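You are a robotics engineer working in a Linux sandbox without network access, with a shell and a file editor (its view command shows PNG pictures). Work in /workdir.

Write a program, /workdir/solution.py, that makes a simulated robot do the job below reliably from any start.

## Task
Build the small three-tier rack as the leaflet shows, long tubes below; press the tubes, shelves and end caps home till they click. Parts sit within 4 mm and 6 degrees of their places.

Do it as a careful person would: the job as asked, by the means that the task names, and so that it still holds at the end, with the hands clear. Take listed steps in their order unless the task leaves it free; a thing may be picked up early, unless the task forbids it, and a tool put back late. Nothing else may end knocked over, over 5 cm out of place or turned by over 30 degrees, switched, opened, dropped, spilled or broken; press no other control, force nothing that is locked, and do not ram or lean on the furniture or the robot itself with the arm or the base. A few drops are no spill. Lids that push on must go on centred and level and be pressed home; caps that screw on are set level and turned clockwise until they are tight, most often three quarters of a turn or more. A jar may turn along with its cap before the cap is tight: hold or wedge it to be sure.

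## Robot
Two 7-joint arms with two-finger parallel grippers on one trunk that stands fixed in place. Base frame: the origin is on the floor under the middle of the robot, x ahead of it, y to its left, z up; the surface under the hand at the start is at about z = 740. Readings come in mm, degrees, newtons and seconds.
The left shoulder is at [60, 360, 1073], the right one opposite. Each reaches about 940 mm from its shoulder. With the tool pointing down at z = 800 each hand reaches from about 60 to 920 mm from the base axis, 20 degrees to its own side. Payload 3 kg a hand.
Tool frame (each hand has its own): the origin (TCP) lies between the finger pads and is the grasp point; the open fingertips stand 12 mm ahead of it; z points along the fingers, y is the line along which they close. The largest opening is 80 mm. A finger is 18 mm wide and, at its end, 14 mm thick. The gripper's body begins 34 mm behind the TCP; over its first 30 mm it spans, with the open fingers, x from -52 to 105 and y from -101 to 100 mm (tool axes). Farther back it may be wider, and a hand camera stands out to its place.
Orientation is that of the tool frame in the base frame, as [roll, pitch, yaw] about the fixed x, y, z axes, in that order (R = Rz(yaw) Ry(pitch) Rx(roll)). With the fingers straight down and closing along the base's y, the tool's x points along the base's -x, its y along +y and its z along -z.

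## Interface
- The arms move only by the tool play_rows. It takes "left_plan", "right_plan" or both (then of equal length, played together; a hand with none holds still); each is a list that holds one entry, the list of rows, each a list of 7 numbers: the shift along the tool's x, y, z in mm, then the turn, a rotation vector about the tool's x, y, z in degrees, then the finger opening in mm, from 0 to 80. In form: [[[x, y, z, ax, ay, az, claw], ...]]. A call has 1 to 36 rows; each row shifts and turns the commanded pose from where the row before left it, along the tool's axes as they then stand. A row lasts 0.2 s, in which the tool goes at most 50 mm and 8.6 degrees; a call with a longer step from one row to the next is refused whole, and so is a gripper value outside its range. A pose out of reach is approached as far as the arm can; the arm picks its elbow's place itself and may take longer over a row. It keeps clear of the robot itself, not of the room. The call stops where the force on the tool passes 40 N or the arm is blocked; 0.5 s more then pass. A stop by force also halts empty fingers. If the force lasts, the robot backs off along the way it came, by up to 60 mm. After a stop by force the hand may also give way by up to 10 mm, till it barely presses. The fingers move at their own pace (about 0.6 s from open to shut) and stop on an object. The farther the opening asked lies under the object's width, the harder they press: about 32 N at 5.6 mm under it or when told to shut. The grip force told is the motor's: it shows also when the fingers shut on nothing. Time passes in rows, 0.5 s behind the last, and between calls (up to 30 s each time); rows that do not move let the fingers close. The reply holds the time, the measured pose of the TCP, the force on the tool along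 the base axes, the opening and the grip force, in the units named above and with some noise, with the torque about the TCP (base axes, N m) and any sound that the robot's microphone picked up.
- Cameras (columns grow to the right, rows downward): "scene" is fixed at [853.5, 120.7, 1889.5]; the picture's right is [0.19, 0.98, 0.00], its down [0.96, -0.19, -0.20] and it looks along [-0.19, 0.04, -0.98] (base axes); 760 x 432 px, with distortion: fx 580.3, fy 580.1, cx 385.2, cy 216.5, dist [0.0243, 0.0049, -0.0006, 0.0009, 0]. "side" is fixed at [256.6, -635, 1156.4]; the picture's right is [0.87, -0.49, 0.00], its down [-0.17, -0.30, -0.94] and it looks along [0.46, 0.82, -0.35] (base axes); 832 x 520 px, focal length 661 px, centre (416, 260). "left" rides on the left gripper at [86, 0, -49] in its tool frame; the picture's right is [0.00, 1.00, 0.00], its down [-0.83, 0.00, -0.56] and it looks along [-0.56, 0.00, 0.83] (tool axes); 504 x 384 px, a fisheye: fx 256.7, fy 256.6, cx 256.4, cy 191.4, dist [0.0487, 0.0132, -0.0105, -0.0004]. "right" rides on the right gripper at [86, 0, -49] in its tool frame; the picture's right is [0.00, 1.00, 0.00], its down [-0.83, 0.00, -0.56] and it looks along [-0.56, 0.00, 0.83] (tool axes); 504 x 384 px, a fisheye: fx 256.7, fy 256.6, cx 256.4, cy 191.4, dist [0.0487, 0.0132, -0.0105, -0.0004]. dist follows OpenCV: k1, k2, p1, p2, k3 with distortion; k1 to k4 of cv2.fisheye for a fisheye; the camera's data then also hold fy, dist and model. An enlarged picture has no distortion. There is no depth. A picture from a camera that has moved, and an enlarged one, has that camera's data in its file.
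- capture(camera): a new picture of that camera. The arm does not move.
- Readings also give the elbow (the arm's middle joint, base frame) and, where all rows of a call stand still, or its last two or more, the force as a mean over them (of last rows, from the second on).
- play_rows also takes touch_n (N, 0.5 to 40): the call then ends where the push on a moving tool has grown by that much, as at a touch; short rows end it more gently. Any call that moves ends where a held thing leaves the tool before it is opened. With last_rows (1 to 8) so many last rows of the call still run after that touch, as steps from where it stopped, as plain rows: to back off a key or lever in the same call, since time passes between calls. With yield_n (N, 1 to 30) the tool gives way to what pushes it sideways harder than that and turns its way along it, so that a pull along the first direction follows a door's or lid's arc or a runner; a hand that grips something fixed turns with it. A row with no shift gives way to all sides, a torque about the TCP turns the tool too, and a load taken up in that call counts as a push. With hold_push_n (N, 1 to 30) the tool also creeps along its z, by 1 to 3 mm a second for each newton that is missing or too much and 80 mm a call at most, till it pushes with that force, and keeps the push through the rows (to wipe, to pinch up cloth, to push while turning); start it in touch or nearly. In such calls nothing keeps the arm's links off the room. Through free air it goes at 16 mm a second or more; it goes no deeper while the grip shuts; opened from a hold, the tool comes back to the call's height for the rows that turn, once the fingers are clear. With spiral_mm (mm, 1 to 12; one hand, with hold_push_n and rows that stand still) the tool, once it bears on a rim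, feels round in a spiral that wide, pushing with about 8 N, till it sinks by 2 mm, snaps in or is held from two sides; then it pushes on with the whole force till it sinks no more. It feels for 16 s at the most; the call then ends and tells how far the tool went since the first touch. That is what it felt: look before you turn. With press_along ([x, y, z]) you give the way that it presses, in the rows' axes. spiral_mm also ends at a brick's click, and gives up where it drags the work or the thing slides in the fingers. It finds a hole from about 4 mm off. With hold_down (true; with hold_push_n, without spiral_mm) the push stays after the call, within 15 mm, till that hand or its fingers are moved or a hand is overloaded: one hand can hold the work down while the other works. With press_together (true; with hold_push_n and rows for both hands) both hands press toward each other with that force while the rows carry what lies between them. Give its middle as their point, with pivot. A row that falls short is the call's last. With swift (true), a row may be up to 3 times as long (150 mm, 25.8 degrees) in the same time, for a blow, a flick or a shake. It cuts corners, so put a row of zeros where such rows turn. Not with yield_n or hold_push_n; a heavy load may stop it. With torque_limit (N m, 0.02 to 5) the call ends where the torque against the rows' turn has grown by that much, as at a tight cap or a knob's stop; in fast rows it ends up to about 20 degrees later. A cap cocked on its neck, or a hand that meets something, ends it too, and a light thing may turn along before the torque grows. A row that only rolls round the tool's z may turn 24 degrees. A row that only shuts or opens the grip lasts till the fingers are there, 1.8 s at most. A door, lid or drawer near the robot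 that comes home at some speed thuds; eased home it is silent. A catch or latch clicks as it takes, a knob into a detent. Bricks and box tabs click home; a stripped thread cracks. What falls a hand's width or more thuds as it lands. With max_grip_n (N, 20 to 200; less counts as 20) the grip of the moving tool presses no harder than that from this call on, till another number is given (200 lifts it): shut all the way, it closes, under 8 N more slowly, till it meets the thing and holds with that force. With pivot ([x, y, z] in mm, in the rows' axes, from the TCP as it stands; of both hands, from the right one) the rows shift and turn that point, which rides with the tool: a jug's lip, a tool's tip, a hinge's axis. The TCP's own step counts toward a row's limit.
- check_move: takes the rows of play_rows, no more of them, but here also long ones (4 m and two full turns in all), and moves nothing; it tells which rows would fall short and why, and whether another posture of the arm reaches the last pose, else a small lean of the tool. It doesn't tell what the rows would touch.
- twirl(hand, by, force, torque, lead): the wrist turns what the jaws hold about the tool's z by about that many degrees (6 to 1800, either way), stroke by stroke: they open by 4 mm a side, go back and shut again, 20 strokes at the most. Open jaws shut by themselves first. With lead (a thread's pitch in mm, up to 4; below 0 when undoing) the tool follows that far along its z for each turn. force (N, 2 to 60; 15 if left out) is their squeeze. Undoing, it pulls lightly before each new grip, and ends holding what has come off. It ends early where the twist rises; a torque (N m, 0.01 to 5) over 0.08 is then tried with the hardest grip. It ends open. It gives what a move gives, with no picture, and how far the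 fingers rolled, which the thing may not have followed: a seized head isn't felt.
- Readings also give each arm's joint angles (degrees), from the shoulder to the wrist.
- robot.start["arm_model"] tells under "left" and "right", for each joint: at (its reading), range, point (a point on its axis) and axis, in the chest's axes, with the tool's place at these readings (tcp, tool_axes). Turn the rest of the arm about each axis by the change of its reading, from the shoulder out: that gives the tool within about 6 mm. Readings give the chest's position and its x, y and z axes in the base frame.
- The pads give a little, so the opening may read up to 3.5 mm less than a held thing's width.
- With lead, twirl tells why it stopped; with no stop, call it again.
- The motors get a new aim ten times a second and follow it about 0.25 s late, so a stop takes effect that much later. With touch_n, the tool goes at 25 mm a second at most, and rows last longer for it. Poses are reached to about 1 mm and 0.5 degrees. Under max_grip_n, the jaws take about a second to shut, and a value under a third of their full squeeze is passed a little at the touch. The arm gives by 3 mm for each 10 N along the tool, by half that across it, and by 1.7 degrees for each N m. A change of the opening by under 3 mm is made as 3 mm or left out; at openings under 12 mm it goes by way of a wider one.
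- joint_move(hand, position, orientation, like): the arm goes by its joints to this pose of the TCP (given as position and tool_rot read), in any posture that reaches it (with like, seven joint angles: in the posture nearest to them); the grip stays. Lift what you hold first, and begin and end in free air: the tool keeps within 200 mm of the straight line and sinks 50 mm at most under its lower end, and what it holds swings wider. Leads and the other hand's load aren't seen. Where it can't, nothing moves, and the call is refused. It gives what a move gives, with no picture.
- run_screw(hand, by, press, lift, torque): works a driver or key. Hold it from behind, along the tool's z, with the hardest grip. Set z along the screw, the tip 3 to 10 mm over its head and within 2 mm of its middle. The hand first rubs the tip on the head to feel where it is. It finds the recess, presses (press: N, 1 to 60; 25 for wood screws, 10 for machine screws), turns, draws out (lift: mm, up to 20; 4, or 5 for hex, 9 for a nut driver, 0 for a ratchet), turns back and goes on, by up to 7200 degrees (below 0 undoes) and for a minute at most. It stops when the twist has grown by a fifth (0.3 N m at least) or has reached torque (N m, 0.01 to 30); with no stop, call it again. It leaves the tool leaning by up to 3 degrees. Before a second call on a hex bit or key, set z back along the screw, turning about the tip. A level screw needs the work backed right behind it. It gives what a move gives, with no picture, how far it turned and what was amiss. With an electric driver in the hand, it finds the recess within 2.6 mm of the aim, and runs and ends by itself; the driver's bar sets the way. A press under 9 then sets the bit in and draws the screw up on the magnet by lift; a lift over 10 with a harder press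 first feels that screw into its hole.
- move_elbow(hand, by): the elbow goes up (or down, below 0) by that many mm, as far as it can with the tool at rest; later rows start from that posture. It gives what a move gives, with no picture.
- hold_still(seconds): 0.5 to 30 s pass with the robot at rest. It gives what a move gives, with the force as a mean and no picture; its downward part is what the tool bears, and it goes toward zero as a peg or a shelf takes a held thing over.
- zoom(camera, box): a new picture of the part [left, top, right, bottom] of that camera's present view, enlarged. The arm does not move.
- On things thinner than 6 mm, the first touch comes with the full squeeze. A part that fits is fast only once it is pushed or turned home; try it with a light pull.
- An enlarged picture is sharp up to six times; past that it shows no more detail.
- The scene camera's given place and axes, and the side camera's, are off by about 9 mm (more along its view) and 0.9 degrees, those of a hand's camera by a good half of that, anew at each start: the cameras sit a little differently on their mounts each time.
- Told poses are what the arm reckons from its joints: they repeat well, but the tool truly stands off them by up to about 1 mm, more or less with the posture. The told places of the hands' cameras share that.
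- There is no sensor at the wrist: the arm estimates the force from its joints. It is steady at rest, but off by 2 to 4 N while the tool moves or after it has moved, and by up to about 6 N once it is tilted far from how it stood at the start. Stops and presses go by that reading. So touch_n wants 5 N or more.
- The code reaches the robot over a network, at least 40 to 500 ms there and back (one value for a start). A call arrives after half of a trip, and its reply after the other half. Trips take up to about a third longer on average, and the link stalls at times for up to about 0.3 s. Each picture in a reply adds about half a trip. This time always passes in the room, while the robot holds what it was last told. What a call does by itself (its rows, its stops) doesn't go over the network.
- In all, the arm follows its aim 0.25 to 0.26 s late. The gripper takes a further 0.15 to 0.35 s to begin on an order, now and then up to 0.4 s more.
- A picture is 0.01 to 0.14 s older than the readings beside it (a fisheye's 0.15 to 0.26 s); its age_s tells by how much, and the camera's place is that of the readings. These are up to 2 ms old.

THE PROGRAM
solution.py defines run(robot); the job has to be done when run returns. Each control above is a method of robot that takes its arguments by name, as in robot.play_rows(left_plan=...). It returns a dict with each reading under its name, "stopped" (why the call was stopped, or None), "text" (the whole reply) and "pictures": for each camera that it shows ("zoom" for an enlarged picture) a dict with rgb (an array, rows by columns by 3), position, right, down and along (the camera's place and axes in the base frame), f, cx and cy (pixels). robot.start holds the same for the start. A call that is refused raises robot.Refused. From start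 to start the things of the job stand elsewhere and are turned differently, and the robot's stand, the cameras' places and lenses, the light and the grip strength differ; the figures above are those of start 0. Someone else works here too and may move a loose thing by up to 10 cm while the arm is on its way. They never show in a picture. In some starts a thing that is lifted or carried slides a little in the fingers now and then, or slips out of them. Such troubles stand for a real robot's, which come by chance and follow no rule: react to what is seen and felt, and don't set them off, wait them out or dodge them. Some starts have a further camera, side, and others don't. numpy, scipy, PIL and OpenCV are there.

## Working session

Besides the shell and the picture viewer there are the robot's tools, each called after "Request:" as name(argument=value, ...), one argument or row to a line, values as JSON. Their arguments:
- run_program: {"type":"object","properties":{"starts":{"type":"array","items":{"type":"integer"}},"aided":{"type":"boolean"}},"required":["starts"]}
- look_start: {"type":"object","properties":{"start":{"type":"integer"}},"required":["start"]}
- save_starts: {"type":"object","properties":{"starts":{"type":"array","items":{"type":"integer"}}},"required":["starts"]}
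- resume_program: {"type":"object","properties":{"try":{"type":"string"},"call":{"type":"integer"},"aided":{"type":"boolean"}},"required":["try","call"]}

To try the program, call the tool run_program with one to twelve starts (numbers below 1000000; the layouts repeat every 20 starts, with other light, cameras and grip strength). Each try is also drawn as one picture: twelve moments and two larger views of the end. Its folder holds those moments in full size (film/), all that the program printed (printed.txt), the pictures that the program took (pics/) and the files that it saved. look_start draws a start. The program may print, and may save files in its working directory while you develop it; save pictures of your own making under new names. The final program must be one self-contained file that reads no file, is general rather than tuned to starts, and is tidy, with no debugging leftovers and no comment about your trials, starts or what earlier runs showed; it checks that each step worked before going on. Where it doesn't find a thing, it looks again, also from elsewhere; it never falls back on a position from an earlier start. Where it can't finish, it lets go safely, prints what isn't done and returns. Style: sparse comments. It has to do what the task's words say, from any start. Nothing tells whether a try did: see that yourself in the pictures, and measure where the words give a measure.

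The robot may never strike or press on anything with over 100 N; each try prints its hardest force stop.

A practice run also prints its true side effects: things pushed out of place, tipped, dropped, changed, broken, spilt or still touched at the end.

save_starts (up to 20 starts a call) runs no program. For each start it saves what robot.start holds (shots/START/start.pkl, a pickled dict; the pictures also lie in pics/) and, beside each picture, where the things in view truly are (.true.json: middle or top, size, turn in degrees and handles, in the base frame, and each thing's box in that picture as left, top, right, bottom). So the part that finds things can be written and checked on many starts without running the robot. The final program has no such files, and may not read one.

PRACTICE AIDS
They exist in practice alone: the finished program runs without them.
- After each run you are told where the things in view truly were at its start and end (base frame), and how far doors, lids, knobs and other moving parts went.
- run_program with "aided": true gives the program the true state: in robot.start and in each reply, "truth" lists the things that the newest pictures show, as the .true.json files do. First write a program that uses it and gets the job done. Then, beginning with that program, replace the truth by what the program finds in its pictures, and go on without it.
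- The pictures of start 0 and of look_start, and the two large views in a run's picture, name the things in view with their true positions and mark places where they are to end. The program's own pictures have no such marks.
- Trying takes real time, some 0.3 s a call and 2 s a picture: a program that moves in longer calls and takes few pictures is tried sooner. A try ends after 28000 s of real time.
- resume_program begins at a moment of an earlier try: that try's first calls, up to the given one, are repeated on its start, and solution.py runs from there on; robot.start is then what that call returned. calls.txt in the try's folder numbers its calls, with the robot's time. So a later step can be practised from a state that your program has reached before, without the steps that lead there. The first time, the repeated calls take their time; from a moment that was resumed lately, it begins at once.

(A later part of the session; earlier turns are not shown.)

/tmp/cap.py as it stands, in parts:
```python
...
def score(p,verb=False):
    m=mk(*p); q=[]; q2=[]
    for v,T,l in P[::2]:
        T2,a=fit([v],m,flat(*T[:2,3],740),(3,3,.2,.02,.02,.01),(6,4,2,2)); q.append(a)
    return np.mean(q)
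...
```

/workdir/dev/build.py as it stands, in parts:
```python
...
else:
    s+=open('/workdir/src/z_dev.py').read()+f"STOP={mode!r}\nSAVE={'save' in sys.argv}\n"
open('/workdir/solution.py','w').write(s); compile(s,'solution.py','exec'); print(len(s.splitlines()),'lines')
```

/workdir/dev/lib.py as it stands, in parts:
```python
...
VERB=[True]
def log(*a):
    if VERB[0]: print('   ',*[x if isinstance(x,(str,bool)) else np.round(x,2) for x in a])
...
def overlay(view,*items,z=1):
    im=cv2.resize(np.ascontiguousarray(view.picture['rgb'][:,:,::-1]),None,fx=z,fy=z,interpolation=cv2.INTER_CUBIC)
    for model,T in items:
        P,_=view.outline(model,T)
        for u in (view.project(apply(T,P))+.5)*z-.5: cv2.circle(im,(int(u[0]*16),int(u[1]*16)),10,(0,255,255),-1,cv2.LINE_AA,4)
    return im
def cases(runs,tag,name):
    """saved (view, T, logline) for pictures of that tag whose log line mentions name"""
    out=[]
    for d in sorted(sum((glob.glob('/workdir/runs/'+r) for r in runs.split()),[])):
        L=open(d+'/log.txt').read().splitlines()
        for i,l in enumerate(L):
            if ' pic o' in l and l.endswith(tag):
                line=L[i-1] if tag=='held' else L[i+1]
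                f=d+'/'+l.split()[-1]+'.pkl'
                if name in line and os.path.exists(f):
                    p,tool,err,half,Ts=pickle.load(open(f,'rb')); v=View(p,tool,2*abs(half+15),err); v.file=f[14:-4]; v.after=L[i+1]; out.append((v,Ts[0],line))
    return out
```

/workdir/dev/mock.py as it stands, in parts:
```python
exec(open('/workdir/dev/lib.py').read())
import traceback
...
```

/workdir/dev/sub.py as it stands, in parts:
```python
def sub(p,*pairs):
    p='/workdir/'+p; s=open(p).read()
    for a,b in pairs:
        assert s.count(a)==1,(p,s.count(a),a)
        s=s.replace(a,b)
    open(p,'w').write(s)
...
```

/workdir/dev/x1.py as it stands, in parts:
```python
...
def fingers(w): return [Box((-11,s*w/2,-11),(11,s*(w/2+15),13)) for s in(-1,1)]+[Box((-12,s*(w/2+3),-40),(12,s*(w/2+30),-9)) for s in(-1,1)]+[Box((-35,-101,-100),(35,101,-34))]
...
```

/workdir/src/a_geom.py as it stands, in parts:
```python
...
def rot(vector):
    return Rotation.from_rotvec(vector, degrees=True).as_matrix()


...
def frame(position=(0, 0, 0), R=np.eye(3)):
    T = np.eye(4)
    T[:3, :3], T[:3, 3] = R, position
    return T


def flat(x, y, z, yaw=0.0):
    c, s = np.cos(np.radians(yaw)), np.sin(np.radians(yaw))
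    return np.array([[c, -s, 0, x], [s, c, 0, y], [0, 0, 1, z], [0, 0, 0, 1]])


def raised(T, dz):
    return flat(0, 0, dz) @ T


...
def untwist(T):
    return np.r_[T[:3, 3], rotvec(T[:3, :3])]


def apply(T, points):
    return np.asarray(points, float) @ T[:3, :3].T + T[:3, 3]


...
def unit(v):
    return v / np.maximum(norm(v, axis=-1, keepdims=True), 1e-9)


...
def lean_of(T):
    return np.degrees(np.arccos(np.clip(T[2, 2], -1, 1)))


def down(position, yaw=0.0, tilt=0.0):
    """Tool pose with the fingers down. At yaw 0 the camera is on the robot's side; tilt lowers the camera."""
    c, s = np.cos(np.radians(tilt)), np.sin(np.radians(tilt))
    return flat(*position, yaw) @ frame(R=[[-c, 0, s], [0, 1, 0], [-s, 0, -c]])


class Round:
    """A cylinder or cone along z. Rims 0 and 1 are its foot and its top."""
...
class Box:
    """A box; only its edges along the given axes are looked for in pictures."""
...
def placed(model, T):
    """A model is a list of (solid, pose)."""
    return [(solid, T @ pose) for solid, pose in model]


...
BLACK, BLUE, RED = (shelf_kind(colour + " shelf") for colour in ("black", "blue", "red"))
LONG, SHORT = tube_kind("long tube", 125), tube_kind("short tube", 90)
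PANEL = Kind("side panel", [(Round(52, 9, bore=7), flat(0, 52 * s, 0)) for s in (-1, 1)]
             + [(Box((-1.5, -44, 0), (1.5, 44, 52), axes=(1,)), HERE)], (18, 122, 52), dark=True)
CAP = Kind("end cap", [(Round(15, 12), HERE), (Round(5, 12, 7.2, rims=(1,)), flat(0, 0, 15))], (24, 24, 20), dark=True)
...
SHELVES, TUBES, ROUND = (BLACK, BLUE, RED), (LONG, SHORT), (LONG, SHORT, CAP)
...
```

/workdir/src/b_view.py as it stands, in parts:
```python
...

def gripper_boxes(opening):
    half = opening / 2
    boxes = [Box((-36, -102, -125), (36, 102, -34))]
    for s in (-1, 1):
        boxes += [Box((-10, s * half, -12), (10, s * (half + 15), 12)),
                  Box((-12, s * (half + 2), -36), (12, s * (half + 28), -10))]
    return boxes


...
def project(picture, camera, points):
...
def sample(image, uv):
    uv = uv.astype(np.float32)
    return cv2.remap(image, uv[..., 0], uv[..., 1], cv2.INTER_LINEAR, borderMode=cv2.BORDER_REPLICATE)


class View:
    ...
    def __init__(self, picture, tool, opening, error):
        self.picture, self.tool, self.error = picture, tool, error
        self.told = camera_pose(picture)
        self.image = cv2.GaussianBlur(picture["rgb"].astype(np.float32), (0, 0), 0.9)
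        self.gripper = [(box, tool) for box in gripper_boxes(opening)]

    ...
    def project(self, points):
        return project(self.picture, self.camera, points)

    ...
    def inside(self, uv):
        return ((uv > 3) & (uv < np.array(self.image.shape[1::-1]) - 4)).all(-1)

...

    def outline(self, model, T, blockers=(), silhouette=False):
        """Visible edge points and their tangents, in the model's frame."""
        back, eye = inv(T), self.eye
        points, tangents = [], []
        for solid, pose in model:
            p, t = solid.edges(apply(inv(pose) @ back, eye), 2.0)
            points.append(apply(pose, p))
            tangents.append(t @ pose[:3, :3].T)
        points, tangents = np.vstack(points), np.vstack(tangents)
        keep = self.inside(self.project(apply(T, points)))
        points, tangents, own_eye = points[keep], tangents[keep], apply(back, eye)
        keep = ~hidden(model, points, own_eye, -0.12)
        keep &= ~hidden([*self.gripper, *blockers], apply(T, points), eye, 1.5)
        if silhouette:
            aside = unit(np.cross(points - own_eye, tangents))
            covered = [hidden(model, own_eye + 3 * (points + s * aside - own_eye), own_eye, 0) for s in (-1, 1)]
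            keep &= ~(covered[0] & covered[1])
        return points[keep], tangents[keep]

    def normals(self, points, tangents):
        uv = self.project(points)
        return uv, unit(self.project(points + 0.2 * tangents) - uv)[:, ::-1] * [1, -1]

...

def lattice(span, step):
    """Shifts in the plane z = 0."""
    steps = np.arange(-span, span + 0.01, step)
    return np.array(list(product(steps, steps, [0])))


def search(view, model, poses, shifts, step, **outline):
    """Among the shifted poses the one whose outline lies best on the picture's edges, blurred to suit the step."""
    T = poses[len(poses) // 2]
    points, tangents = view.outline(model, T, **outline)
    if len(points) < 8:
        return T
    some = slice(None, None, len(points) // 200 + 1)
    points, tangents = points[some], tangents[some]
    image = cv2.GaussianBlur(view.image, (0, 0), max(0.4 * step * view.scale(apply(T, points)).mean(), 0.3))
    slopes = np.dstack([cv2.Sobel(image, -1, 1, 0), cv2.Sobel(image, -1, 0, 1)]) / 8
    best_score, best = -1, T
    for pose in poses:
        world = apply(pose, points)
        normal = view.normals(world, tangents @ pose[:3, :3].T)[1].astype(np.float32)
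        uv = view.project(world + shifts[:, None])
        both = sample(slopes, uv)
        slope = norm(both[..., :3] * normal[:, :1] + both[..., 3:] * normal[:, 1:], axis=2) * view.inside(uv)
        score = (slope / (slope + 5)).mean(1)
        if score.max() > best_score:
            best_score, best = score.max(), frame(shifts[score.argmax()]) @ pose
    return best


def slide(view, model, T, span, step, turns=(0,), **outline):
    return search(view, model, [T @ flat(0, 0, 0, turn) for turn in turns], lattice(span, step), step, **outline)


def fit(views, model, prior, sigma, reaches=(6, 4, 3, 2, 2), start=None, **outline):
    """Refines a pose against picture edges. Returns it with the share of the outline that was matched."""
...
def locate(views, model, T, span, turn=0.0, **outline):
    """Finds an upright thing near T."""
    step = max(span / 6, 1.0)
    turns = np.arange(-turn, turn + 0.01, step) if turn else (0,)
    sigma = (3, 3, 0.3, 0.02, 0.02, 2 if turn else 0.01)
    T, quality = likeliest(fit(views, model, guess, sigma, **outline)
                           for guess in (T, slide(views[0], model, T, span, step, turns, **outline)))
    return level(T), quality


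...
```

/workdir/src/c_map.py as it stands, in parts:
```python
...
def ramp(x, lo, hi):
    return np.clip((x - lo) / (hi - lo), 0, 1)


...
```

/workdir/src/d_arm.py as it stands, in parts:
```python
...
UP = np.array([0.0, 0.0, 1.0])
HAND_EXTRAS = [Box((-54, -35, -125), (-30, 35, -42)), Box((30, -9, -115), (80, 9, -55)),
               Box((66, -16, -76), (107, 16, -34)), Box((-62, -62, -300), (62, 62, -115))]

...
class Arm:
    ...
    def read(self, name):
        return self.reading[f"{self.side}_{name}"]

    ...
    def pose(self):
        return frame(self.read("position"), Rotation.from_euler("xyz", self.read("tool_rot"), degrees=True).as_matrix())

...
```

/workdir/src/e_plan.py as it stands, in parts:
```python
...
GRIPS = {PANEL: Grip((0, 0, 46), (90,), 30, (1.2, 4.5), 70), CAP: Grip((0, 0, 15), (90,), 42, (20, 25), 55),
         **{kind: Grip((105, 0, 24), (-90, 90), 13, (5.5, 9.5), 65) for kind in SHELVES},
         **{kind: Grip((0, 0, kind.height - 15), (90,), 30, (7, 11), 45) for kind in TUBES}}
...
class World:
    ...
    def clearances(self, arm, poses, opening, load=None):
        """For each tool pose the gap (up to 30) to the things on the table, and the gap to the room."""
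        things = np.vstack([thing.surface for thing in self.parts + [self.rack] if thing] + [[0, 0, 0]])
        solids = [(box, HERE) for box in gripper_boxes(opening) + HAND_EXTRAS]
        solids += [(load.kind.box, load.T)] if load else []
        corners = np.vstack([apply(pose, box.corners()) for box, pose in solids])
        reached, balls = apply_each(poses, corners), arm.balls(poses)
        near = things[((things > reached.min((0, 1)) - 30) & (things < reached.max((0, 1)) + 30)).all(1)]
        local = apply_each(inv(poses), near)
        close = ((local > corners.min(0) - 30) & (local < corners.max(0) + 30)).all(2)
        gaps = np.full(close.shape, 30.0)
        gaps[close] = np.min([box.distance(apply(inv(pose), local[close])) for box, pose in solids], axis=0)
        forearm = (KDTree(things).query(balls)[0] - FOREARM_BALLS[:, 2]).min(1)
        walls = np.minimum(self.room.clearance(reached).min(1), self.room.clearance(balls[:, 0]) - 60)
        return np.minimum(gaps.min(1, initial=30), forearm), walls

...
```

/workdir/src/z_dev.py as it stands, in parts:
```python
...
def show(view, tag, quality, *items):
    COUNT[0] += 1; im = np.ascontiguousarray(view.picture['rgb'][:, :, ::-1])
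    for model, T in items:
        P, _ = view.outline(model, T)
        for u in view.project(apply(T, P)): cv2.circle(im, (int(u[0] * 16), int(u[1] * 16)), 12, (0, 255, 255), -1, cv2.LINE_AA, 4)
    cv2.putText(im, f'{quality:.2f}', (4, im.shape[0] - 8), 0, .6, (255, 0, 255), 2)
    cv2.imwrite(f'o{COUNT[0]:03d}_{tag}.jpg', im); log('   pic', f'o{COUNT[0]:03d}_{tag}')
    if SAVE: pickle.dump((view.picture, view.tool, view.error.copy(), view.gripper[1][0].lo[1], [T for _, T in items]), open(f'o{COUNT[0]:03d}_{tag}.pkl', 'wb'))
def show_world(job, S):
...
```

```bash
cd /workdir; cat dev/sub.py; cp -r src /tmp/src_029; python3 - <<'EOF'
exec(open('/workdir/dev/sub.py').read())
sub('src/b_view.py',
('''def gripper_boxes(opening):
    half = opening / 2
    boxes = [Box((-36, -102, -125), (36, 102, -34))]
    for s in (-1, 1):
        boxes += [Box((-10, s * half, -12), (10, s * (half + 15), 12)),
                  Box((-12, s * (half + 2), -36), (12, s * (half + 28), -10))]
    return boxes
''','''def finger_boxes(opening):
    half = opening / 2
    return [box for s in (-1, 1) for box in (Box((-10, s * half, -12), (10, s * (half + 15), 12)),
                                             Box((-12, s * (half + 2), -36), (12, s * (half + 28), -10)))]
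'''),
('self.gripper = [(box, tool) for box in gripper_boxes(opening)]','self.fingers = [(box, tool) for box in finger_boxes(opening)]'),
('''    def outline(self, model, T, blockers=(), silhouette=False):
        """Visible edge points and their tangents, in the model's frame."""''','''    def outline(self, model, T, blockers=(), silhouette=False, across=(0, 0, 0)):
        """Visible edge points and their tangents in the model's frame, but for the edges that run along `across`."""'''),
('''        keep = self.inside(self.project(apply(T, points)))
''','''        keep = self.inside(self.project(apply(T, points))) & (abs(tangents @ across) < 0.9)
'''),
('[*self.gripper, *blockers]','[*self.fingers, *blockers]'),
('''        world = apply(pose, points)
        normal = view.normals(world, tangents @ pose[:3, :3].T)[1].astype(np.float32)
        uv = view.project(world + shifts[:, None])
''','''        normal = view.normals(apply(pose, points), tangents @ pose[:3, :3].T)[1].astype(np.float32)
        uv = view.project(apply(pose, points + shifts[:, None]))
'''),
('frame(shifts[score.argmax()]) @ pose','pose @ frame(shifts[score.argmax()])'),
('''def lattice(span, step):
    """Shifts in the plane z = 0."""
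    steps = np.arange(-span, span + 0.01, step)
    return np.array(list(product(steps, steps, [0])))
''','''def steps(span, step):
    return step * np.arange(-(span // step), span // step + 1)
'''),
('''    return search(view, model, [T @ flat(0, 0, 0, turn) for turn in turns], lattice(span, step), step, **outline)''',
'''    shifts = np.array(list(product(steps(span, step), steps(span, step), [0])))
    return search(view, model, [T @ flat(0, 0, 0, turn) for turn in turns], shifts, step, **outline)'''),
('''    turns = np.arange(-turn, turn + 0.01, step) if turn else (0,)
''',''),
('slide(views[0], model, T, span, step, turns, **outline)','slide(views[0], model, T, span, step, steps(turn, step), **outline)'),
)
sub('src/d_arm.py',('''HAND_EXTRAS = [Box((-54, -35, -125), (-30, 35, -42)), Box((30, -9, -115), (80, 9, -55)),
               Box((66, -16, -76), (107, 16, -34)), Box((-62, -62, -300), (62, 62, -115))]''',
'''HAND_BOXES = [Box((-36, -102, -125), (36, 102, -34)), Box((-54, -35, -125), (-30, 35, -42)),
              Box((30, -9, -115), (80, 9, -55)), Box((66, -16, -76), (107, 16, -34)), Box((-62, -62, -300), (62, 62, -115))]'''))
sub('src/e_plan.py',('gripper_boxes(opening) + HAND_EXTRAS','finger_boxes(opening) + HAND_BOXES'))
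sub('src/z_dev.py',('view.gripper[1][0].lo[1]','view.fingers[0][0].lo[1]'))
EOF
cat >> src/b_view.py <<'EOF'


def find_held(view, kind, taken):
    """The pose of a part in the fingers, in the tool's frame. Since it was taken it may have slid down or swung."""
    tool, up = view.tool, taken[:3, 2]
    model, tube = placed(kind.model, taken), kind in TUBES
    across = up * tube
    shifts = np.array([[x, 0, 0] - dz * up for x in steps(0 if tube else 3, 1) for dz in np.arange(-4, 30, 0.7)])
    guesses = [search(view, model, [tool @ frame(R=rot([0, a, 0])) for a in angles], shifts, 0.7, across=across)
               for angles in (steps(1.2, 0.4), steps(14, 0.4 if tube else 1.5))]
    found = []
    for guess in [tool, *guesses]:
        T, quality = fit([view], model, guess, (0.5 if tube else 2, 0.7, 2, 0.7, 2, 0.5), (4, 3, 2, 2))
        quality = (quality + fit([view], model, T, [0.01] * 6, (2,), across=across)[1]) / 2
        moved = untwist(inv(tool) @ T)
        log('     try', moved, quality)
        found.append((quality - 0.05 * ramp(norm(moved[:3]), 2, 6) - 0.01 * abs(moved[4]), quality, T))
    _, quality, T = max(found, key=lambda f: f[0])
    return inv(tool) @ T @ taken, quality
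EOF
cat > dev/t_tube.py <<'EOF'
exec(open('/workdir/dev/lib.py').read())
VERB[0]=False
from multiprocessing import Pool
C=cases('029_*','held',sys.argv[1])
def one(i):
    v,T,line=C[i]
    kind=[k for k in (LONG,SHORT,PANEL,CAP,BLACK,BLUE,RED) if k.name in line][0]
    L=open('/workdir/runs/'+v.file.split('/')[0]+'/log.txt').read(); L=L[:L.index('pic '+v.file.split('/')[1])]; pk=L[L.rindex('PICK'):].splitlines()[0]
    if 'SLEEVE' in pk or kind in SHELVES: return None
    tilt=float(pk.replace('ASIDE','').split()[-1])*np.sign(-v.tool[2,0])
    spot=(0,0,kind.height-15) if kind in TUBES else GRIPS[kind].spot
    taken=inv(down(spot,90,tilt)); t=time.time()
    H,q=find_held(v,kind,taken); m=untwist(H@inv(taken)); old=untwist(inv(v.tool)@T)
    return v.file,q,m,old,v.after[v.after.index('true'):],time.time()-t
with Pool(4) as p: R=[r for r in p.map(one,range(len(C))) if r]
for f,q,m,old,a,t in R:
    if norm(m[:3])>2.5 or abs(m[4])>1.5 or q<.45: print(f,round(q,2),m[[0,2,4]],'old',old[[0,2,4]],a)
print(len(R),np.percentile([r[1] for r in R],[0,10,50]),np.mean([r[5] for r in R]))
EOF
nproc; OMP_NUM_THREADS=1 python3 dev/t_tube.py tube
```

```text
def sub(p,*pairs):
    p='/workdir/'+p; s=open(p).read()
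    for a,b in pairs:
        assert s.count(a)==1,(p,s.count(a),a)
        s=s.replace(a,b)
    open(p,'w').write(s)
def cut(p,a,b,new):
    p='/workdir/'+p; s=open(p).read(); assert s.count(a)==1,(a,s.count(a)); i=s.index(a); j=s.index(b,i+1) if b else len(s); open(p,'w').write(s[:i]+new+s[j:])
2
029_start63/o035_held 0.75 [-1.17 -2.42  2.46] old [ 1.11 -0.18  0.94] true T[ 3.7 -1.5 -1.3] tilt 0/1.0 dyaw 0
029_start64/o023_held 0.72 [0.15 3.7  1.79] old [1.1  0.03 1.08] true T[ 5.4 -0.5  0.2] tilt 0/1.1 dyaw 0
029_start65/o028_held 0.83 [-0.23 18.04 -0.54] old [-0.44  1.09 -0.64] true T[ 0.6  0.6 18.5] tilt 0/0.6 dyaw -7
029_start65/o030_held 0.88 [ 0.03 18.22  0.11] old [-0.25  1.21 -0.14] true T[ 0.7  0.2 18.4] tilt 1/0.4 dyaw -7
029_start65/o032_held 0.82 [ 0.11 18.42  0.04] old [-0.15  1.67 -0.07] true T[ 1.2  0.1 17.4] tilt 1/0.2 dyaw -7
029_start65/o034_held 0.8 [ 0.01 17.96  0.32] old [-0.27  1.35 -0.37] true T[ 1.4  0.5 17.2] tilt 1/0.3 dyaw -7
029_start65/o036_held 0.9 [ 0.16 18.02  1.15] old [-0.09  0.82  0.22] true T[ 1.4  0.5 18.3] tilt 2/0.9 dyaw -7
029_start65/o038_held 0.87 [ 0.17 18.51  1.51] old [ 0.22  1.56 -0.43] true T[ 2.   0.1 17.3] tilt 2/0.5 dyaw -7
029_start65/o041_held 0.84 [ 0.1  11.71  1.73] old [-0.11  0.21  0.53] true T[ 1.6  0.3 12.4] tilt 3/1.1 dyaw -7
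029_start65/o043_held 0.51 [-0.06 -4.28  1.47] old [0.26 0.4  1.26] true T[1.6 0.7 8. ] tilt 4/0.8 dyaw -7
029_start65/o045_held 0.6 [-0.04 -3.66  1.57] old [ 0.51 -0.12  1.74] true T[2.1 0.3 8.6] tilt 4/0.5 dyaw -7
029_start65/o047_held 0.5 [ 0.07 -0.21  1.98] old [0.76 0.23 1.78] true T[2.3 0.1 7.1] tilt 4/0.1 dyaw -6
029_start65/o049_held 0.47 [0.07 0.33 1.82] old [ 0.37 -0.41  1.55] true T[ 4.4 -0.2  8.4] tilt 5/0.3 dyaw -6
029_start65/o051_held 0.48 [ 0.11 -3.04  0.8 ] old [0.88 0.12 2.04] true T[ 4.  -0.3  7.8] tilt 6/0.7 dyaw -6
029_start65/o054_held 0.83 [0.99 6.9  8.92] old [-1.5  10.79  9.81] true T[ 1.4  0.6 -2.9] tilt 7/8.0 dyaw -6
029_start65/o056_held 0.84 [0.93 7.14 8.07] old [ 0.91 -0.31  1.6 ] true T[5.  0.3 7.2] tilt 1/8.1 dyaw -6
029_start65/o058_held 0.78 [1.01 6.78 9.27] old [-7.33 10.1  13.86] true T[ 4.   0.2 -1.3] tilt 7/12.1 dyaw -6
029_start65/o060_held 0.54 [0.16 7.16 2.44] old [ 1.52 -0.01  2.49] true T[4.4 0.2 7.4] tilt 5/11.2 dyaw -6
029_start65/o062_held 0.8 [ 1.24  6.91 10.97] old [ 0.98 -0.31  2.42] true T[5.4 0.3 7.9] tilt 6/0.2 dyaw -6
029_start65/o064_held 0.56 [0.02 7.28 0.69] old [ 0.53 -0.45  1.55] true T[7.3 0.  7.7] tilt 7/1.3 dyaw -6
029_start65/o066_held 0.8 [1.05 6.8  9.09] old [-5.25 11.12 12.18] true T[ 4.7  0.2 -2.9] tilt 8/10.6 dyaw -6
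029_start65/o068_held 0.74 [1.05 6.82 9.17] old [ 1.39 -0.22  2.39] true T[5.7 0.5 6.8] tilt 2/9.5 dyaw -6
029_start65/o070_held 0.83 [ 1.13  6.85 10.13] old [ 1.01 -0.37  2.3 ] true T[6.2 0.3 7.7] tilt 7/0.3 dyaw -6
029_start65/o090_held 0.6 [-0.72  8.53 -4.87] old [-0.33  0.11 -0.26] true T[ 1.1 -0.1  0.2] tilt 0/0.2 dyaw -0
029_start70/o026_held 0.68 [-0.11 -4.19  0.99] old [-0.13  0.52 -0.49] true T[ 0.4 -1.3 -1.3] tilt 1/0.6 dyaw -0
029_start70/o066_held 0.54 [ 0.26 21.88  1.13] old [-0.24  0.12 -0.06] true T[-0.  -0.9 -0.1] tilt 0/0.2 dyaw 1
029_start72/o062_held 0.92 [ 0.13 -0.83  2.19] old [3.96 0.13 0.8 ] true T[2.5 0.6 0.3] tilt 0/0.8 dyaw -1
029_start74/o027_held 0.59 [ 1.48 19.32  4.36] old [-0.85 -0.12 -2.23] true T[ 3.9 -0.1 20.6] tilt 1/2.4 dyaw -6
029_start74/o029_held 0.62 [ 0.63 19.6   1.82] old [ 12.28 -11.82 -15.02] true T[ 0.7 -0.  33.5] tilt 2/12.9 dyaw -6
029_start74/o031_held 0.5 [-2.36 26.16 -5.01] old [-0.09  0.12 -0.32] true T[ 1.4 -0.2 20.3] tilt 15/14.6 dyaw -5
029_start74/o033_held 0.7 [ 1.36 19.62  4.1 ] old [-0.86  0.37 -2.05] true T[ 3.4  0.2 20.3] tilt 1/1.7 dyaw -7
029_start74/o035_held 0.67 [ 0.19 13.85  0.99] old [-0.89 -0.71 -1.03] true T[ 3.4 -0.9 15. ] tilt 3/1.2 dyaw -6
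029_start74/o037_held 0.59 [0.57 5.31 6.61] old [-1.03 -0.15 -1.48] true T[ 5.5 -0.4  9. ] tilt 3/0.8 dyaw -6
029_start74/o039_held 0.61 [0.87 8.3  5.9 ] old [-0.66 -0.53 -0.35] true T[ 4.5 -1.1  9.8] tilt 5/1.4 dyaw -7
029_start74/o041_held 0.55 [-0.   22.34 -0.08] old [-0.17  0.77 -1.23] true T[ 5.  -0.6  8. ] tilt 3/1.4 dyaw -7
029_start74/o043_held 0.47 [ 0.4  29.05  1.35] old [-0.68 -0.47 -1.36] true T[ 5.  -0.4 10.1] tilt 5/0.3 dyaw -6
029_start74/o056_held 0.87 [-0.47 -3.11  0.81] old [ 0.4  -0.21  0.31] true T[ 2.2 -0.8  0.1] tilt 0/0.5 dyaw -0
029_start74/o079_held 0.91 [-0.04 -2.94  0.1 ] old [ 0.2  -0.43  0.06] true T[ 1.8 -1.1  0.5] tilt 0/0.2 dyaw -0
029_start75/o024_held 0.45 [ 0.02 -0.31  0.24] old [-0.34 -0.68  0.32] true T[ 1.5 -0.5  0.1] tilt 0/0.5 dyaw -0
126 [0.45 0.54 0.75] 0.2252962248665946
```

```bash
cd /workdir; cat > dev/t_tube2.py <<'EOF'
exec(open('/workdir/dev/lib.py').read())
C={c[0].file[9:16]:c for c in cases('029_*','held','tube')}
ims=[];ims2=[]
for n in '70/o066 65/o090 70/o026 74/o056 63/o035 64/o023 74/o027 75/o024'.split():
    v,T,line=C[n]; kind=LONG if 'long' in line else SHORT
    im=cv2.copyMakeBorder(overlay(v,z=3),400,400,0,0,0); u=v.project(v.tool[:3,3])*3
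    x0,y0=int(u[0]-80),int(u[1]-60+400); c=im[y0:y0+330,x0:x0+160].copy(); cv2.putText(c,n,(2,14),0,.5,(0,255,255),1); ims.append(c)
    im=cv2.copyMakeBorder(overlay(v,z=4),400,400,0,0,0)
    u=v.project(v.tool[:3,3]-UP*(kind.height-15))*4
    x0,y0=int(u[0]-80),int(u[1]-200+400); c=im[y0:y0+330,x0:x0+160].copy(); cv2.line(c,(0,200),(20,200),(0,255,255)); ims2.append(c)
cv2.imwrite('/tmp/a.jpg',np.vstack([np.hstack(ims2),np.hstack(ims)]))
EOF
python3 dev/t_tube2.py
```

```text
(no output)
```

View /tmp/a.jpg

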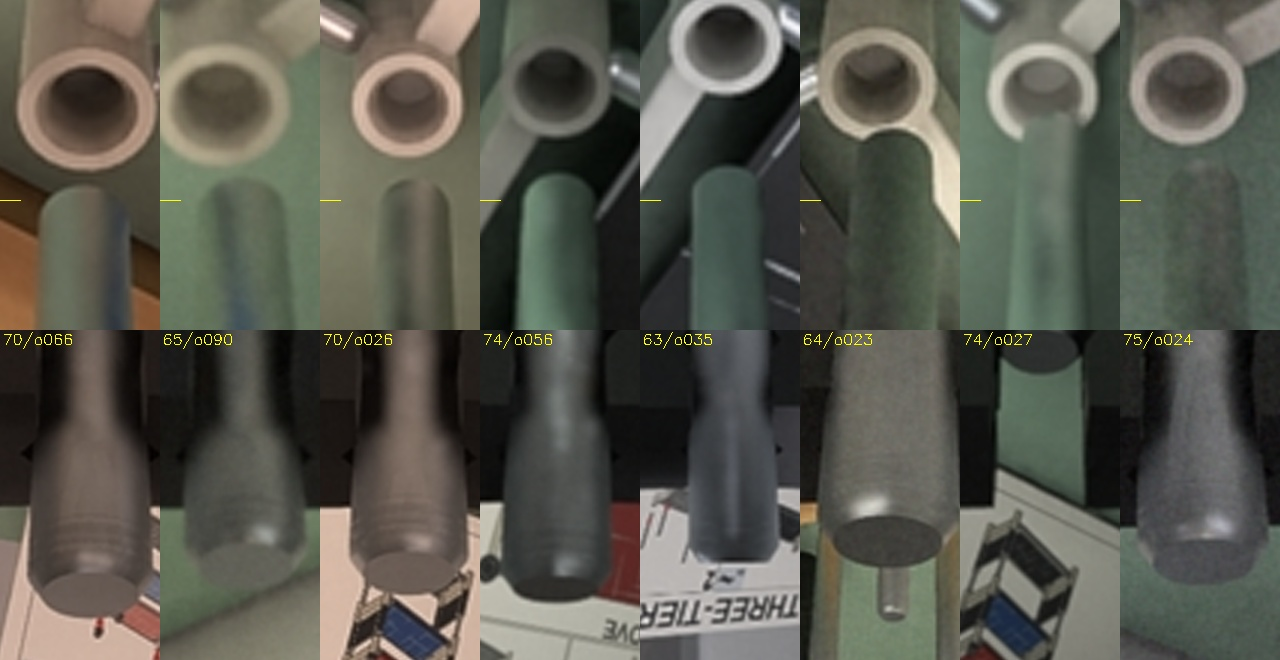

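```bash
cd /workdir; cat > dev/t_tube3.py <<'EOF'
exec(open('/workdir/dev/lib.py').read())
import re
VERB[0]=False
C=cases('029_*','held','tube')
def top(h,ch,r): return [(Round(6,5,rims=()),flat(0,0,h-6-ch)),(Round(ch,5,r,rims=(1,)),flat(0,0,h-ch))]
for ch,r,sil in ((1.8,3.8,True),(1.8,3.8,False)):
  out=[]
  for v,T,line in C:
    kind=LONG if 'long' in line else SHORT
    L=open('/workdir/runs/'+v.file.split('/')[0]+'/log.txt').read(); L=L[:L.index('pic '+v.file.split('/')[1])]; pk=L[L.rindex('PICK'):].splitlines()[0]
    tilt=float(pk.replace('ASIDE','').split()[-1])*np.sign(-v.tool[2,0])
    taken=inv(down((0,0,kind.height-15),90,tilt)); model=top(kind.height,ch,r); N=v.tool@taken
    c=apply(T@taken,[0,0,kind.height/2])+v.tool[:3,:3]@np.array(re.search(r'T\[([-\d. ]+)\]',v.after).group(1).split(),float)
    true=apply(N,[0,0,kind.height/2])[2]-c[2]
    v.fingers=[]
    ds=np.arange(-4,28,1.0); S=[]
    for d in ds:
        P,q=fit([v],model,raised(N,-d),(.01,.6,.6,.01,.01,.01)[0:1]*0+(.6,.01,.6,.01,.01,.01),(3,2),silhouette=sil,across=(0,0,1)); S.append(q)
    S=np.array(S); near=abs(ds-true)<3.6; k=S.argmax()
    out.append((S[near].max(),S[~near].max()))
    if S[near].max()<S[~near].max()+.1: print(v.file,round(true,1),'best',ds[k],S[near].max().round(2),S[~near].max().round(2),ds[~near][S[~near].argmax()])
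  print(ch,r,sil,np.percentile(out,[0,5,50,95,100],axis=0).T)
EOF
OMP_NUM_THREADS=1 python3 dev/t_tube3.py
```

```text
029_start63/o035_held 0.7 best -3.0 0.37 0.59 -3.0
029_start63/o055_held 0.4 best 1.0 0.46 0.4 17.0
029_start63/o058_held 0.4 best 20.0 0.45 0.49 20.0
029_start64/o023_held 0.2 best 7.0 0.36 0.48 7.0
029_start64/o051_held -0.4 best 23.0 0.34 0.51 23.0
029_start64/o054_held -0.0 best 3.0 0.5 0.44 10.0
029_start64/o060_held 0.5 best 3.0 0.47 0.39 10.0
029_start65/o047_held 7.4 best -4.0 0.59 0.6 -4.0
029_start65/o049_held 8.1 best -4.0 0.47 0.57 -4.0
029_start65/o051_held 8.0 best 5.0 0.64 0.64 -4.0
029_start65/o064_held 7.7 best 7.0 0.56 0.48 1.0
029_start65/o066_held 7.4 best 7.0 0.57 0.51 -1.0
029_start65/o093_held -0.2 best 1.0 0.53 0.52 4.0
029_start66/o025_held 0.7 best -4.0 0.45 0.51 -4.0
029_start67/o051_held 0.2 best 5.0 0.41 0.44 5.0
029_start69/o027_held -0.1 best -4.0 0.38 0.47 -4.0
029_start69/o030_held -0.5 best 4.0 0.41 0.54 4.0
029_start69/o051_held -0.4 best 2.0 0.57 0.47 27.0
029_start69/o054_held 0.5 best 20.0 0.47 0.5 20.0
029_start70/o029_held -0.0 best 3.0 0.45 0.44 7.0
029_start70/o032_held 0.2 best 9.0 0.55 0.58 9.0
029_start70/o035_held -0.5 best 2.0 0.52 0.42 25.0
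029_start70/o060_held 0.0 best 21.0 0.37 0.49 21.0
029_start70/o069_held -0.1 best 17.0 0.36 0.4 17.0
029_start71/o025_held 0.6 best -1.0 0.49 0.48 6.0
029_start74/o031_held 19.4 best 25.0 0.18 0.32 25.0
029_start74/o037_held 8.8 best 18.0 0.63 0.64 18.0
029_start74/o039_held 9.1 best 8.0 0.65 0.56 4.0
029_start74/o041_held 8.8 best 19.0 0.52 0.6 19.0
1.8 3.8 True [[0.18 0.38 0.78 0.97 1.  ]
 [0.22 0.32 0.47 0.63 0.86]]
029_start63/o035_held 0.7 best -3.0 0.37 0.59 -3.0
029_start63/o052_held -0.2 best -1.0 0.33 0.29 -4.0
029_start63/o058_held 0.4 best 21.0 0.34 0.4 21.0
029_start64/o023_held 0.2 best 4.0 0.32 0.57 4.0
029_start64/o051_held -0.4 best 4.0 0.36 0.44 4.0
029_start64/o054_held -0.0 best 0.0 0.45 0.36 10.0
029_start64/o060_held 0.5 best 10.0 0.32 0.46 10.0
029_start65/o045_held 8.5 best -4.0 0.45 0.51 -4.0
029_start65/o051_held 8.0 best 11.0 0.53 0.45 -4.0
029_start65/o062_held 7.9 best 6.0 0.48 0.38 1.0
029_start65/o064_held 7.7 best 7.0 0.45 0.36 1.0
029_start65/o066_held 7.4 best 7.0 0.47 0.39 -1.0
029_start67/o051_held 0.2 best 1.0 0.43 0.37 21.0
029_start69/o027_held -0.1 best -4.0 0.32 0.49 -4.0
029_start69/o030_held -0.5 best 0.0 0.47 0.42 4.0
029_start69/o054_held 0.5 best -1.0 0.45 0.39 18.0
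029_start70/o026_held -0.8 best 19.0 0.55 0.6 19.0
029_start70/o032_held 0.2 best 1.0 0.59 0.49 9.0
029_start70/o035_held -0.5 best -3.0 0.45 0.39 25.0
029_start70/o060_held 0.0 best 18.0 0.38 0.44 18.0
029_start70/o069_held -0.1 best 24.0 0.28 0.33 24.0
029_start71/o025_held 0.6 best -1.0 0.47 0.42 -4.0
029_start74/o031_held 19.4 best 25.0 0.16 0.5 25.0
029_start74/o039_held 9.1 best 8.0 0.54 0.52 4.0
029_start74/o041_held 8.8 best 7.0 0.53 0.49 16.0
029_start74/o047_held 8.6 best 12.0 0.45 0.42 1.0
029_start74/o056_held 0.2 best -3.0 0.85 0.75 -4.0
1.8 3.8 False [[0.16 0.34 0.75 0.94 0.98]
 [0.23 0.3  0.43 0.55 0.75]]
```

```bash
cd /workdir; cat > dev/t_tube2.py <<'EOF'
exec(open('/workdir/dev/lib.py').read())
C={c[0].file[9:16]:c for c in cases('029_*','held','tube')}
ims=[];ims2=[]
def top(h,ch,r): return [(Round(6,5,rims=()),flat(0,0,h-6-ch)),(Round(ch,5,r,rims=(1,)),flat(0,0,h-ch))]
for n in '63/o058 64/o051 69/o054 70/o060 70/o069 64/o060 69/o027 66/o025'.split():
    v,T,line=C[n]; kind=LONG if 'long' in line else SHORT
    L=open('/workdir/runs/'+v.file.split('/')[0]+'/log.txt').read(); L=L[:L.index('pic '+v.file.split('/')[1])]; pk=L[L.rindex('PICK'):].splitlines()[0]
    tilt=float(pk.replace('ASIDE','').split()[-1])*np.sign(-v.tool[2,0]); taken=inv(down((0,0,kind.height-15),90,tilt)); v.fingers=[]
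    print(n,tilt,lean_of(v.tool@taken),line[-100:],v.after[-40:],v.error)
    im=cv2.copyMakeBorder(overlay(v,(top(kind.height,1.8,3.8),v.tool@taken),z=3),400,400,0,0,0); u=v.project(v.tool[:3,3])*3
    x0,y0=int(u[0]-80),int(u[1]-60+400); c=im[y0:y0+330,x0:x0+160].copy(); cv2.putText(c,n,(2,14),0,.5,(0,255,255),1); ims.append(c)
cv2.imwrite('/tmp/a.jpg',np.hstack(ims))
EOF
python3 dev/t_tube2.py
```

```text
63/o058 -0.0 0.4123103655449508  short tube 0.63 [ 0.32  0.48 -0.12 -0.29 -0.08 -0.  ] or 0.34 [-7.17  0.36  1.85 -0.25 20.32  0.04] rue T[ 1.9 -1.8  0.5] tilt 0/0.2 dyaw -0 [ 4.98 -2.84 -8.54  0.01  0.39  0.06]
64/o051 0.0 0.14142132034022756  tube 0.87 [-0.94  1.03  0.93 -0.14 -0.16 -0.  ] or 0.52 [-10.6    0.16   4.62   0.17  -4.01   0.01] rue T[ 1.4 -1.1 -1.3] tilt 0/0.2 dyaw -0 [-2.26  3.12  1.61  0.46 -0.02  0.27]
69/o054 0.0 0.509901702439363 d short tube 0.8 [-0.11  0.64 -0.6   0.11  0.34  0.01] or 0.51 [-8.47  0.6   6.04  0.13 21.01 -0.02] true T[ 0.4 -0.6  1.1] tilt 0/0.6 dyaw 1 [ 5.09 -0.53 -2.74 -0.09  0.09 -0.01]
70/o060 -0.0 0.3162276215233868  tube 0.64 [-0.09  0.79 -0.09 -0.35  0.81  0.  ] or 0.09 [-11.98  -0.16 -12.05   0.2  -20.     0.04] rue T[ 0.2 -0.8  0.1] tilt 0/0.9 dyaw -0 [-0.85  0.65 -5.25  0.3   0.02 -0.14]
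70/o069 -15.0 0.09999999999655489  short tube 0.85 [-0.07  0.74 -0.63  0.14  0.    0.02] or 0.45 [12.08  0.11 -4.39  0.54 11.4   0.02] rue T[-0.  -0.4  0.5] tilt 0/0.2 dyaw -0 [-0.85  0.65 -5.25  0.3   0.02 -0.14]
64/o060 -0.0 0.1414213203376504 d short tube 0.8 [-0.43  0.79  1.11  0.42 -0.56 -0.  ] or 0.65 [-3.22 -0.01 11.71  0.02 -3.73  0.  ] rue T[ 0.9 -0.3 -0.6] tilt 0/0.6 dyaw -0 [-2.26  3.12  1.61  0.46 -0.02  0.27]
69/o027 0.0 0.5999999999999389  tube 0.72 [-0.18  0.89 -0.56 -0.26  0.37  0.01] or 0.51 [ -5.75   0.26   0.24  -0.02 -13.23  -0.  ] rue T[ 0.3 -0.1  0.5] tilt 0/0.5 dyaw -0 [ 5.09 -0.53 -2.74 -0.09  0.09 -0.01]
66/o025 8.0 0.5378404459118011  tube 0.79 [-0.39 -1.57  0.16  0.22  0.53 -0.02] or 0.31 [-10.24  -0.12  -5.82   0.12 -19.36   0.01]    true T[0.9 0.3 0.5] tilt 0/0.8 dyaw 1 [ 1.01 -4.7  -3.51  0.43 -0.14  0.11]
```

View /tmp/a.jpg

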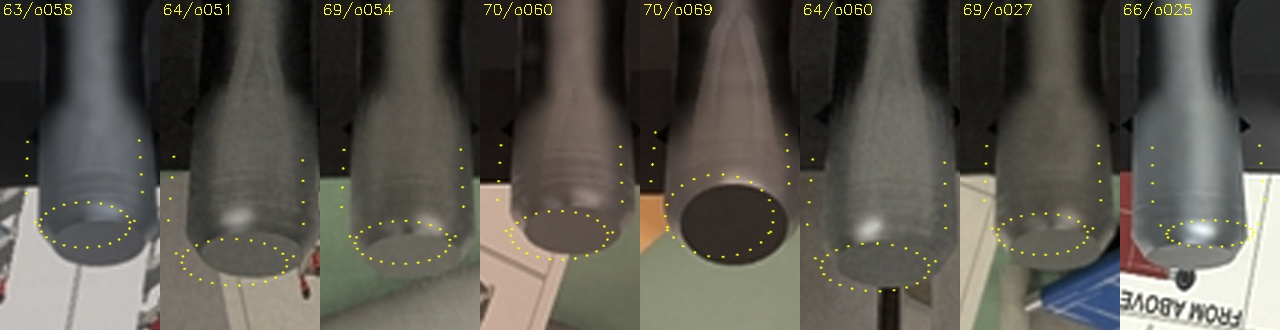

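```bash
cd /workdir; cat > dev/t_tube3.py <<'EOF'
exec(open('/workdir/dev/lib.py').read())
import re
VERB[0]=False
C=cases('029_*','held','tube')
def top(h,ch,r,b): return [(Round(b,5,rims=()),flat(0,0,h-b-ch)),(Round(ch,5,r,rims=(1,)),flat(0,0,h-ch))]
D=[]
for v,T,line in C:
    kind=LONG if 'long' in line else SHORT
    L=open('/workdir/runs/'+v.file.split('/')[0]+'/log.txt').read(); L=L[:L.index('pic '+v.file.split('/')[1])]; pk=L[L.rindex('PICK'):].splitlines()[0]
    tilt=float(pk.replace('ASIDE','').split()[-1])*np.sign(-v.tool[2,0])
    taken=inv(down((0,0,kind.height-15),90,tilt)); N=v.tool@taken
    c=apply(T@taken,[0,0,kind.height/2])+v.tool[:3,:3]@np.array(re.search(r'T\[([-\d. ]+)\]',v.after).group(1).split(),float)
    true=apply(N,[0,0,kind.height/2])[2]-c[2]; v.fingers=[]
    if v.file[9:16]!='74/o031': D.append((v,kind,N,true))
def scan(view,model,T,shifts,sil,knee):
    points,tangents=view.outline(model,raised(T,-8),silhouette=sil)
    image=cv2.GaussianBlur(view.image,(0,0),.5)
    slopes=np.dstack([cv2.Sobel(image,-1,1,0),cv2.Sobel(image,-1,0,1)])/8
    normal=view.normals(apply(T,points),tangents@T[:3,:3].T)[1].astype(np.float32)
    uv=view.project(apply(T,points+shifts[:,None])); both=sample(slopes,uv)
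    slope=norm(both[...,:3]*normal[:,:1]+both[...,3:]*normal[:,1:],axis=2)*view.inside(uv)
    return (slope/(slope+knee)).mean(1)
for ch,r,b,sil,knee in ((1.8,3.7,.1,True,5),(1.8,3.7,.1,False,5),(1.8,3.7,3,True,5),(1.8,3.7,3,False,5),(2.2,3.6,3,False,5),(1.8,3.7,3,False,2),(1.8,3.5,3,False,2),(1.8,3.7,6,False,2)):
  out=[];bad=[]
  for v,kind,N,true in D:
    sh=np.array([[x,0,-d] for x in steps(2,.25) for d in np.arange(-4,28,.25)])
    S=scan(v,top(kind.height,ch,r,b),N,sh,sil,knee); near=abs(-sh[:,2]-true)<3.6
    out.append(S[near].max()/S[~near].max())
    if out[-1]<1.05: bad.append(f'{v.file[9:16]}:{true:.0f}>{-sh[~near][S[~near].argmax(),2]:.0f}:{out[-1]:.2f}')
  print(ch,r,b,sil,knee,np.percentile(out,[0,5,50]),len(bad),' '.join(bad[:9]))
EOF
OMP_NUM_THREADS=1 python3 dev/t_tube3.py
```

```text
1.8 3.7 0.1 True 5 [0.92 0.96 1.31] 22 63/o035:1>-3:1.00 65/o028:20>6:0.97 65/o030:20>6:0.96 65/o032:19>7:0.92 65/o034:19>7:0.92 65/o036:19>6:0.92 65/o038:19>7:0.92 65/o043:8>4:0.98 65/o045:9>5:1.03
1.8 3.7 0.1 False 5 [0.87 0.95 1.29] 15 63/o035:1>-3:1.00 64/o057:0>-4:0.97 65/o043:8>-4:0.91 65/o045:9>-4:0.87 65/o047:7>-3:0.93 65/o049:8>-3:0.96 65/o051:8>-4:0.91 67/o033:-0>-4:1.04 74/o027:20>-3:1.00
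1.8 3.7 3 True 5 [0.9  0.95 1.29] 23 63/o035:1>-3:1.00 65/o028:20>6:0.96 65/o030:20>6:0.95 65/o032:19>7:0.91 65/o034:19>7:0.94 65/o036:19>6:0.91 65/o038:19>7:0.92 65/o043:8>4:0.98 65/o045:9>5:1.01
1.8 3.7 3 False 5 [0.87 0.96 1.3 ] 14 63/o035:1>-3:1.00 64/o057:0>-4:1.02 65/o043:8>-4:0.89 65/o045:9>-3:0.87 65/o047:7>-3:0.96 65/o049:8>-3:0.98 65/o051:8>-3:0.94 74/o027:20>-3:0.95 74/o033:21>-3:0.97
2.2 3.6 3 False 5 [0.84 0.94 1.26] 16 63/o035:1>-3:0.99 64/o057:0>-4:1.02 65/o043:8>-4:0.97 65/o045:9>-4:0.84 65/o047:7>-3:0.91 65/o049:8>-3:0.93 65/o051:8>-4:0.89 65/o064:8>12:1.03 74/o027:20>-3:0.94
1.8 3.7 3 False 2 [0.95 1.   1.18] 18 63/o035:1>-3:1.00 64/o057:0>-4:1.02 65/o036:19>6:1.05 65/o043:8>-4:0.97 65/o045:9>-3:0.95 65/o047:7>-3:0.99 65/o049:8>-3:1.02 65/o051:8>-4:0.99 65/o064:8>12:1.05
1.8 3.5 3 False 2 [0.91 0.97 1.13] 23 63/o035:1>-3:1.00 63/o061:1>-4:1.03 64/o057:0>-4:0.97 64/o060:1>28:1.04 65/o025:0>-4:1.03 65/o043:8>-4:0.98 65/o045:9>-4:0.91 65/o047:7>-3:0.96 65/o049:8>-3:0.96
1.8 3.7 6 False 2 [0.91 0.99 1.18] 28 63/o035:1>-3:1.00 64/o057:0>-4:1.03 65/o028:20>6:1.03 65/o030:20>6:1.02 65/o032:19>7:1.02 65/o034:19>6:1.01 65/o036:19>6:1.00 65/o038:19>6:1.03 65/o043:8>-4:0.98
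```

```bash
cd /workdir; python3 - <<'EOF'
s=open('/workdir/dev/t_tube3.py').read()
s=s[:s.index('def scan')]+'''
ds=np.arange(28,-4,-.25)
def scan(view,kind,T,knee,w):
    a=np.radians(np.linspace(-w,w,9)); side=view.tool[:3,1]; back=-unit(np.cross(side,T[:3,2])); back*=np.sign((view.eye-T[:3,3])@back)*-1
    points=T[:3,3]+T[:3,2]*kind.height+3.7*(np.cos(a)[:,None]*back+np.sin(a)[:,None]*side)
    tang=np.cos(a)[:,None]*side-np.sin(a)[:,None]*back
    slopes=np.dstack([cv2.Sobel(view.image,-1,1,0),cv2.Sobel(view.image,-1,0,1)])/8
    normal=view.normals(points,tang)[1].astype(np.float32)
    both=sample(slopes,view.project(points-ds[:,None,None]*T[:3,2]))
    return norm((both[...,:3]*normal[:,:1]+both[...,3:]*normal[:,1:]).mean(1),axis=1)
import matplotlib; matplotlib.use('Agg'); import matplotlib.pyplot as P
f,ax=P.subplots(2,1,figsize=(12,8))
for v,kind,N,true in D:
    S=scan(v,kind,N,5,35); ax[int(true>4)].plot(ds-true,S,lw=.6)
for a in ax: a.set_ylim(0,20); a.grid()
f.savefig('/tmp/a.png')
'''
open('/workdir/dev/t_tube3.py','w').write(s)
EOF
OMP_NUM_THREADS=1 python3 dev/t_tube3.py
```

```text
Traceback (most recent call last):
  File "/workdir/dev/t_tube3.py", line 25, in <module>
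    import matplotlib; matplotlib.use('Agg'); import matplotlib.pyplot as P
    ^^^^^^^^^^^^^^^^^
ModuleNotFoundError: No module named 'matplotlib'
```

View /tmp/a.png

```text
The path /tmp/a.png does not exist. Please provide a valid path.
```

```bash
cd /workdir; python3 - <<'EOF'
s=open('/workdir/dev/t_tube3.py').read()
s=s[:s.index('import matplotlib')]+'''
im=np.full((800,1200,3),255,np.uint8)
for k in (0,1):
    for x in range(-30,31,5): cv2.line(im,(600+x*20,k*400),(600+x*20,k*400+390),(0,0,0) if x==0 else (200,200,200))
    for y in range(0,21,2): cv2.line(im,(0,k*400+390-y*19),(1200,k*400+390-y*19),(200,200,200))
for v,kind,N,true in D:
    S=scan(v,kind,N,5,35); k=int(true>4)
    cv2.polylines(im,[np.int32(np.c_[600+(ds-true)*20,k*400+390-np.minimum(S,20)*19])],False,tuple(int(c) for c in np.random.randint(0,220,3)),1,cv2.LINE_AA)
cv2.imwrite('/tmp/a.png',im)
'''
open('/workdir/dev/t_tube3.py','w').write(s)
EOF
OMP_NUM_THREADS=1 python3 dev/t_tube3.py
```

```text
(no output)
```

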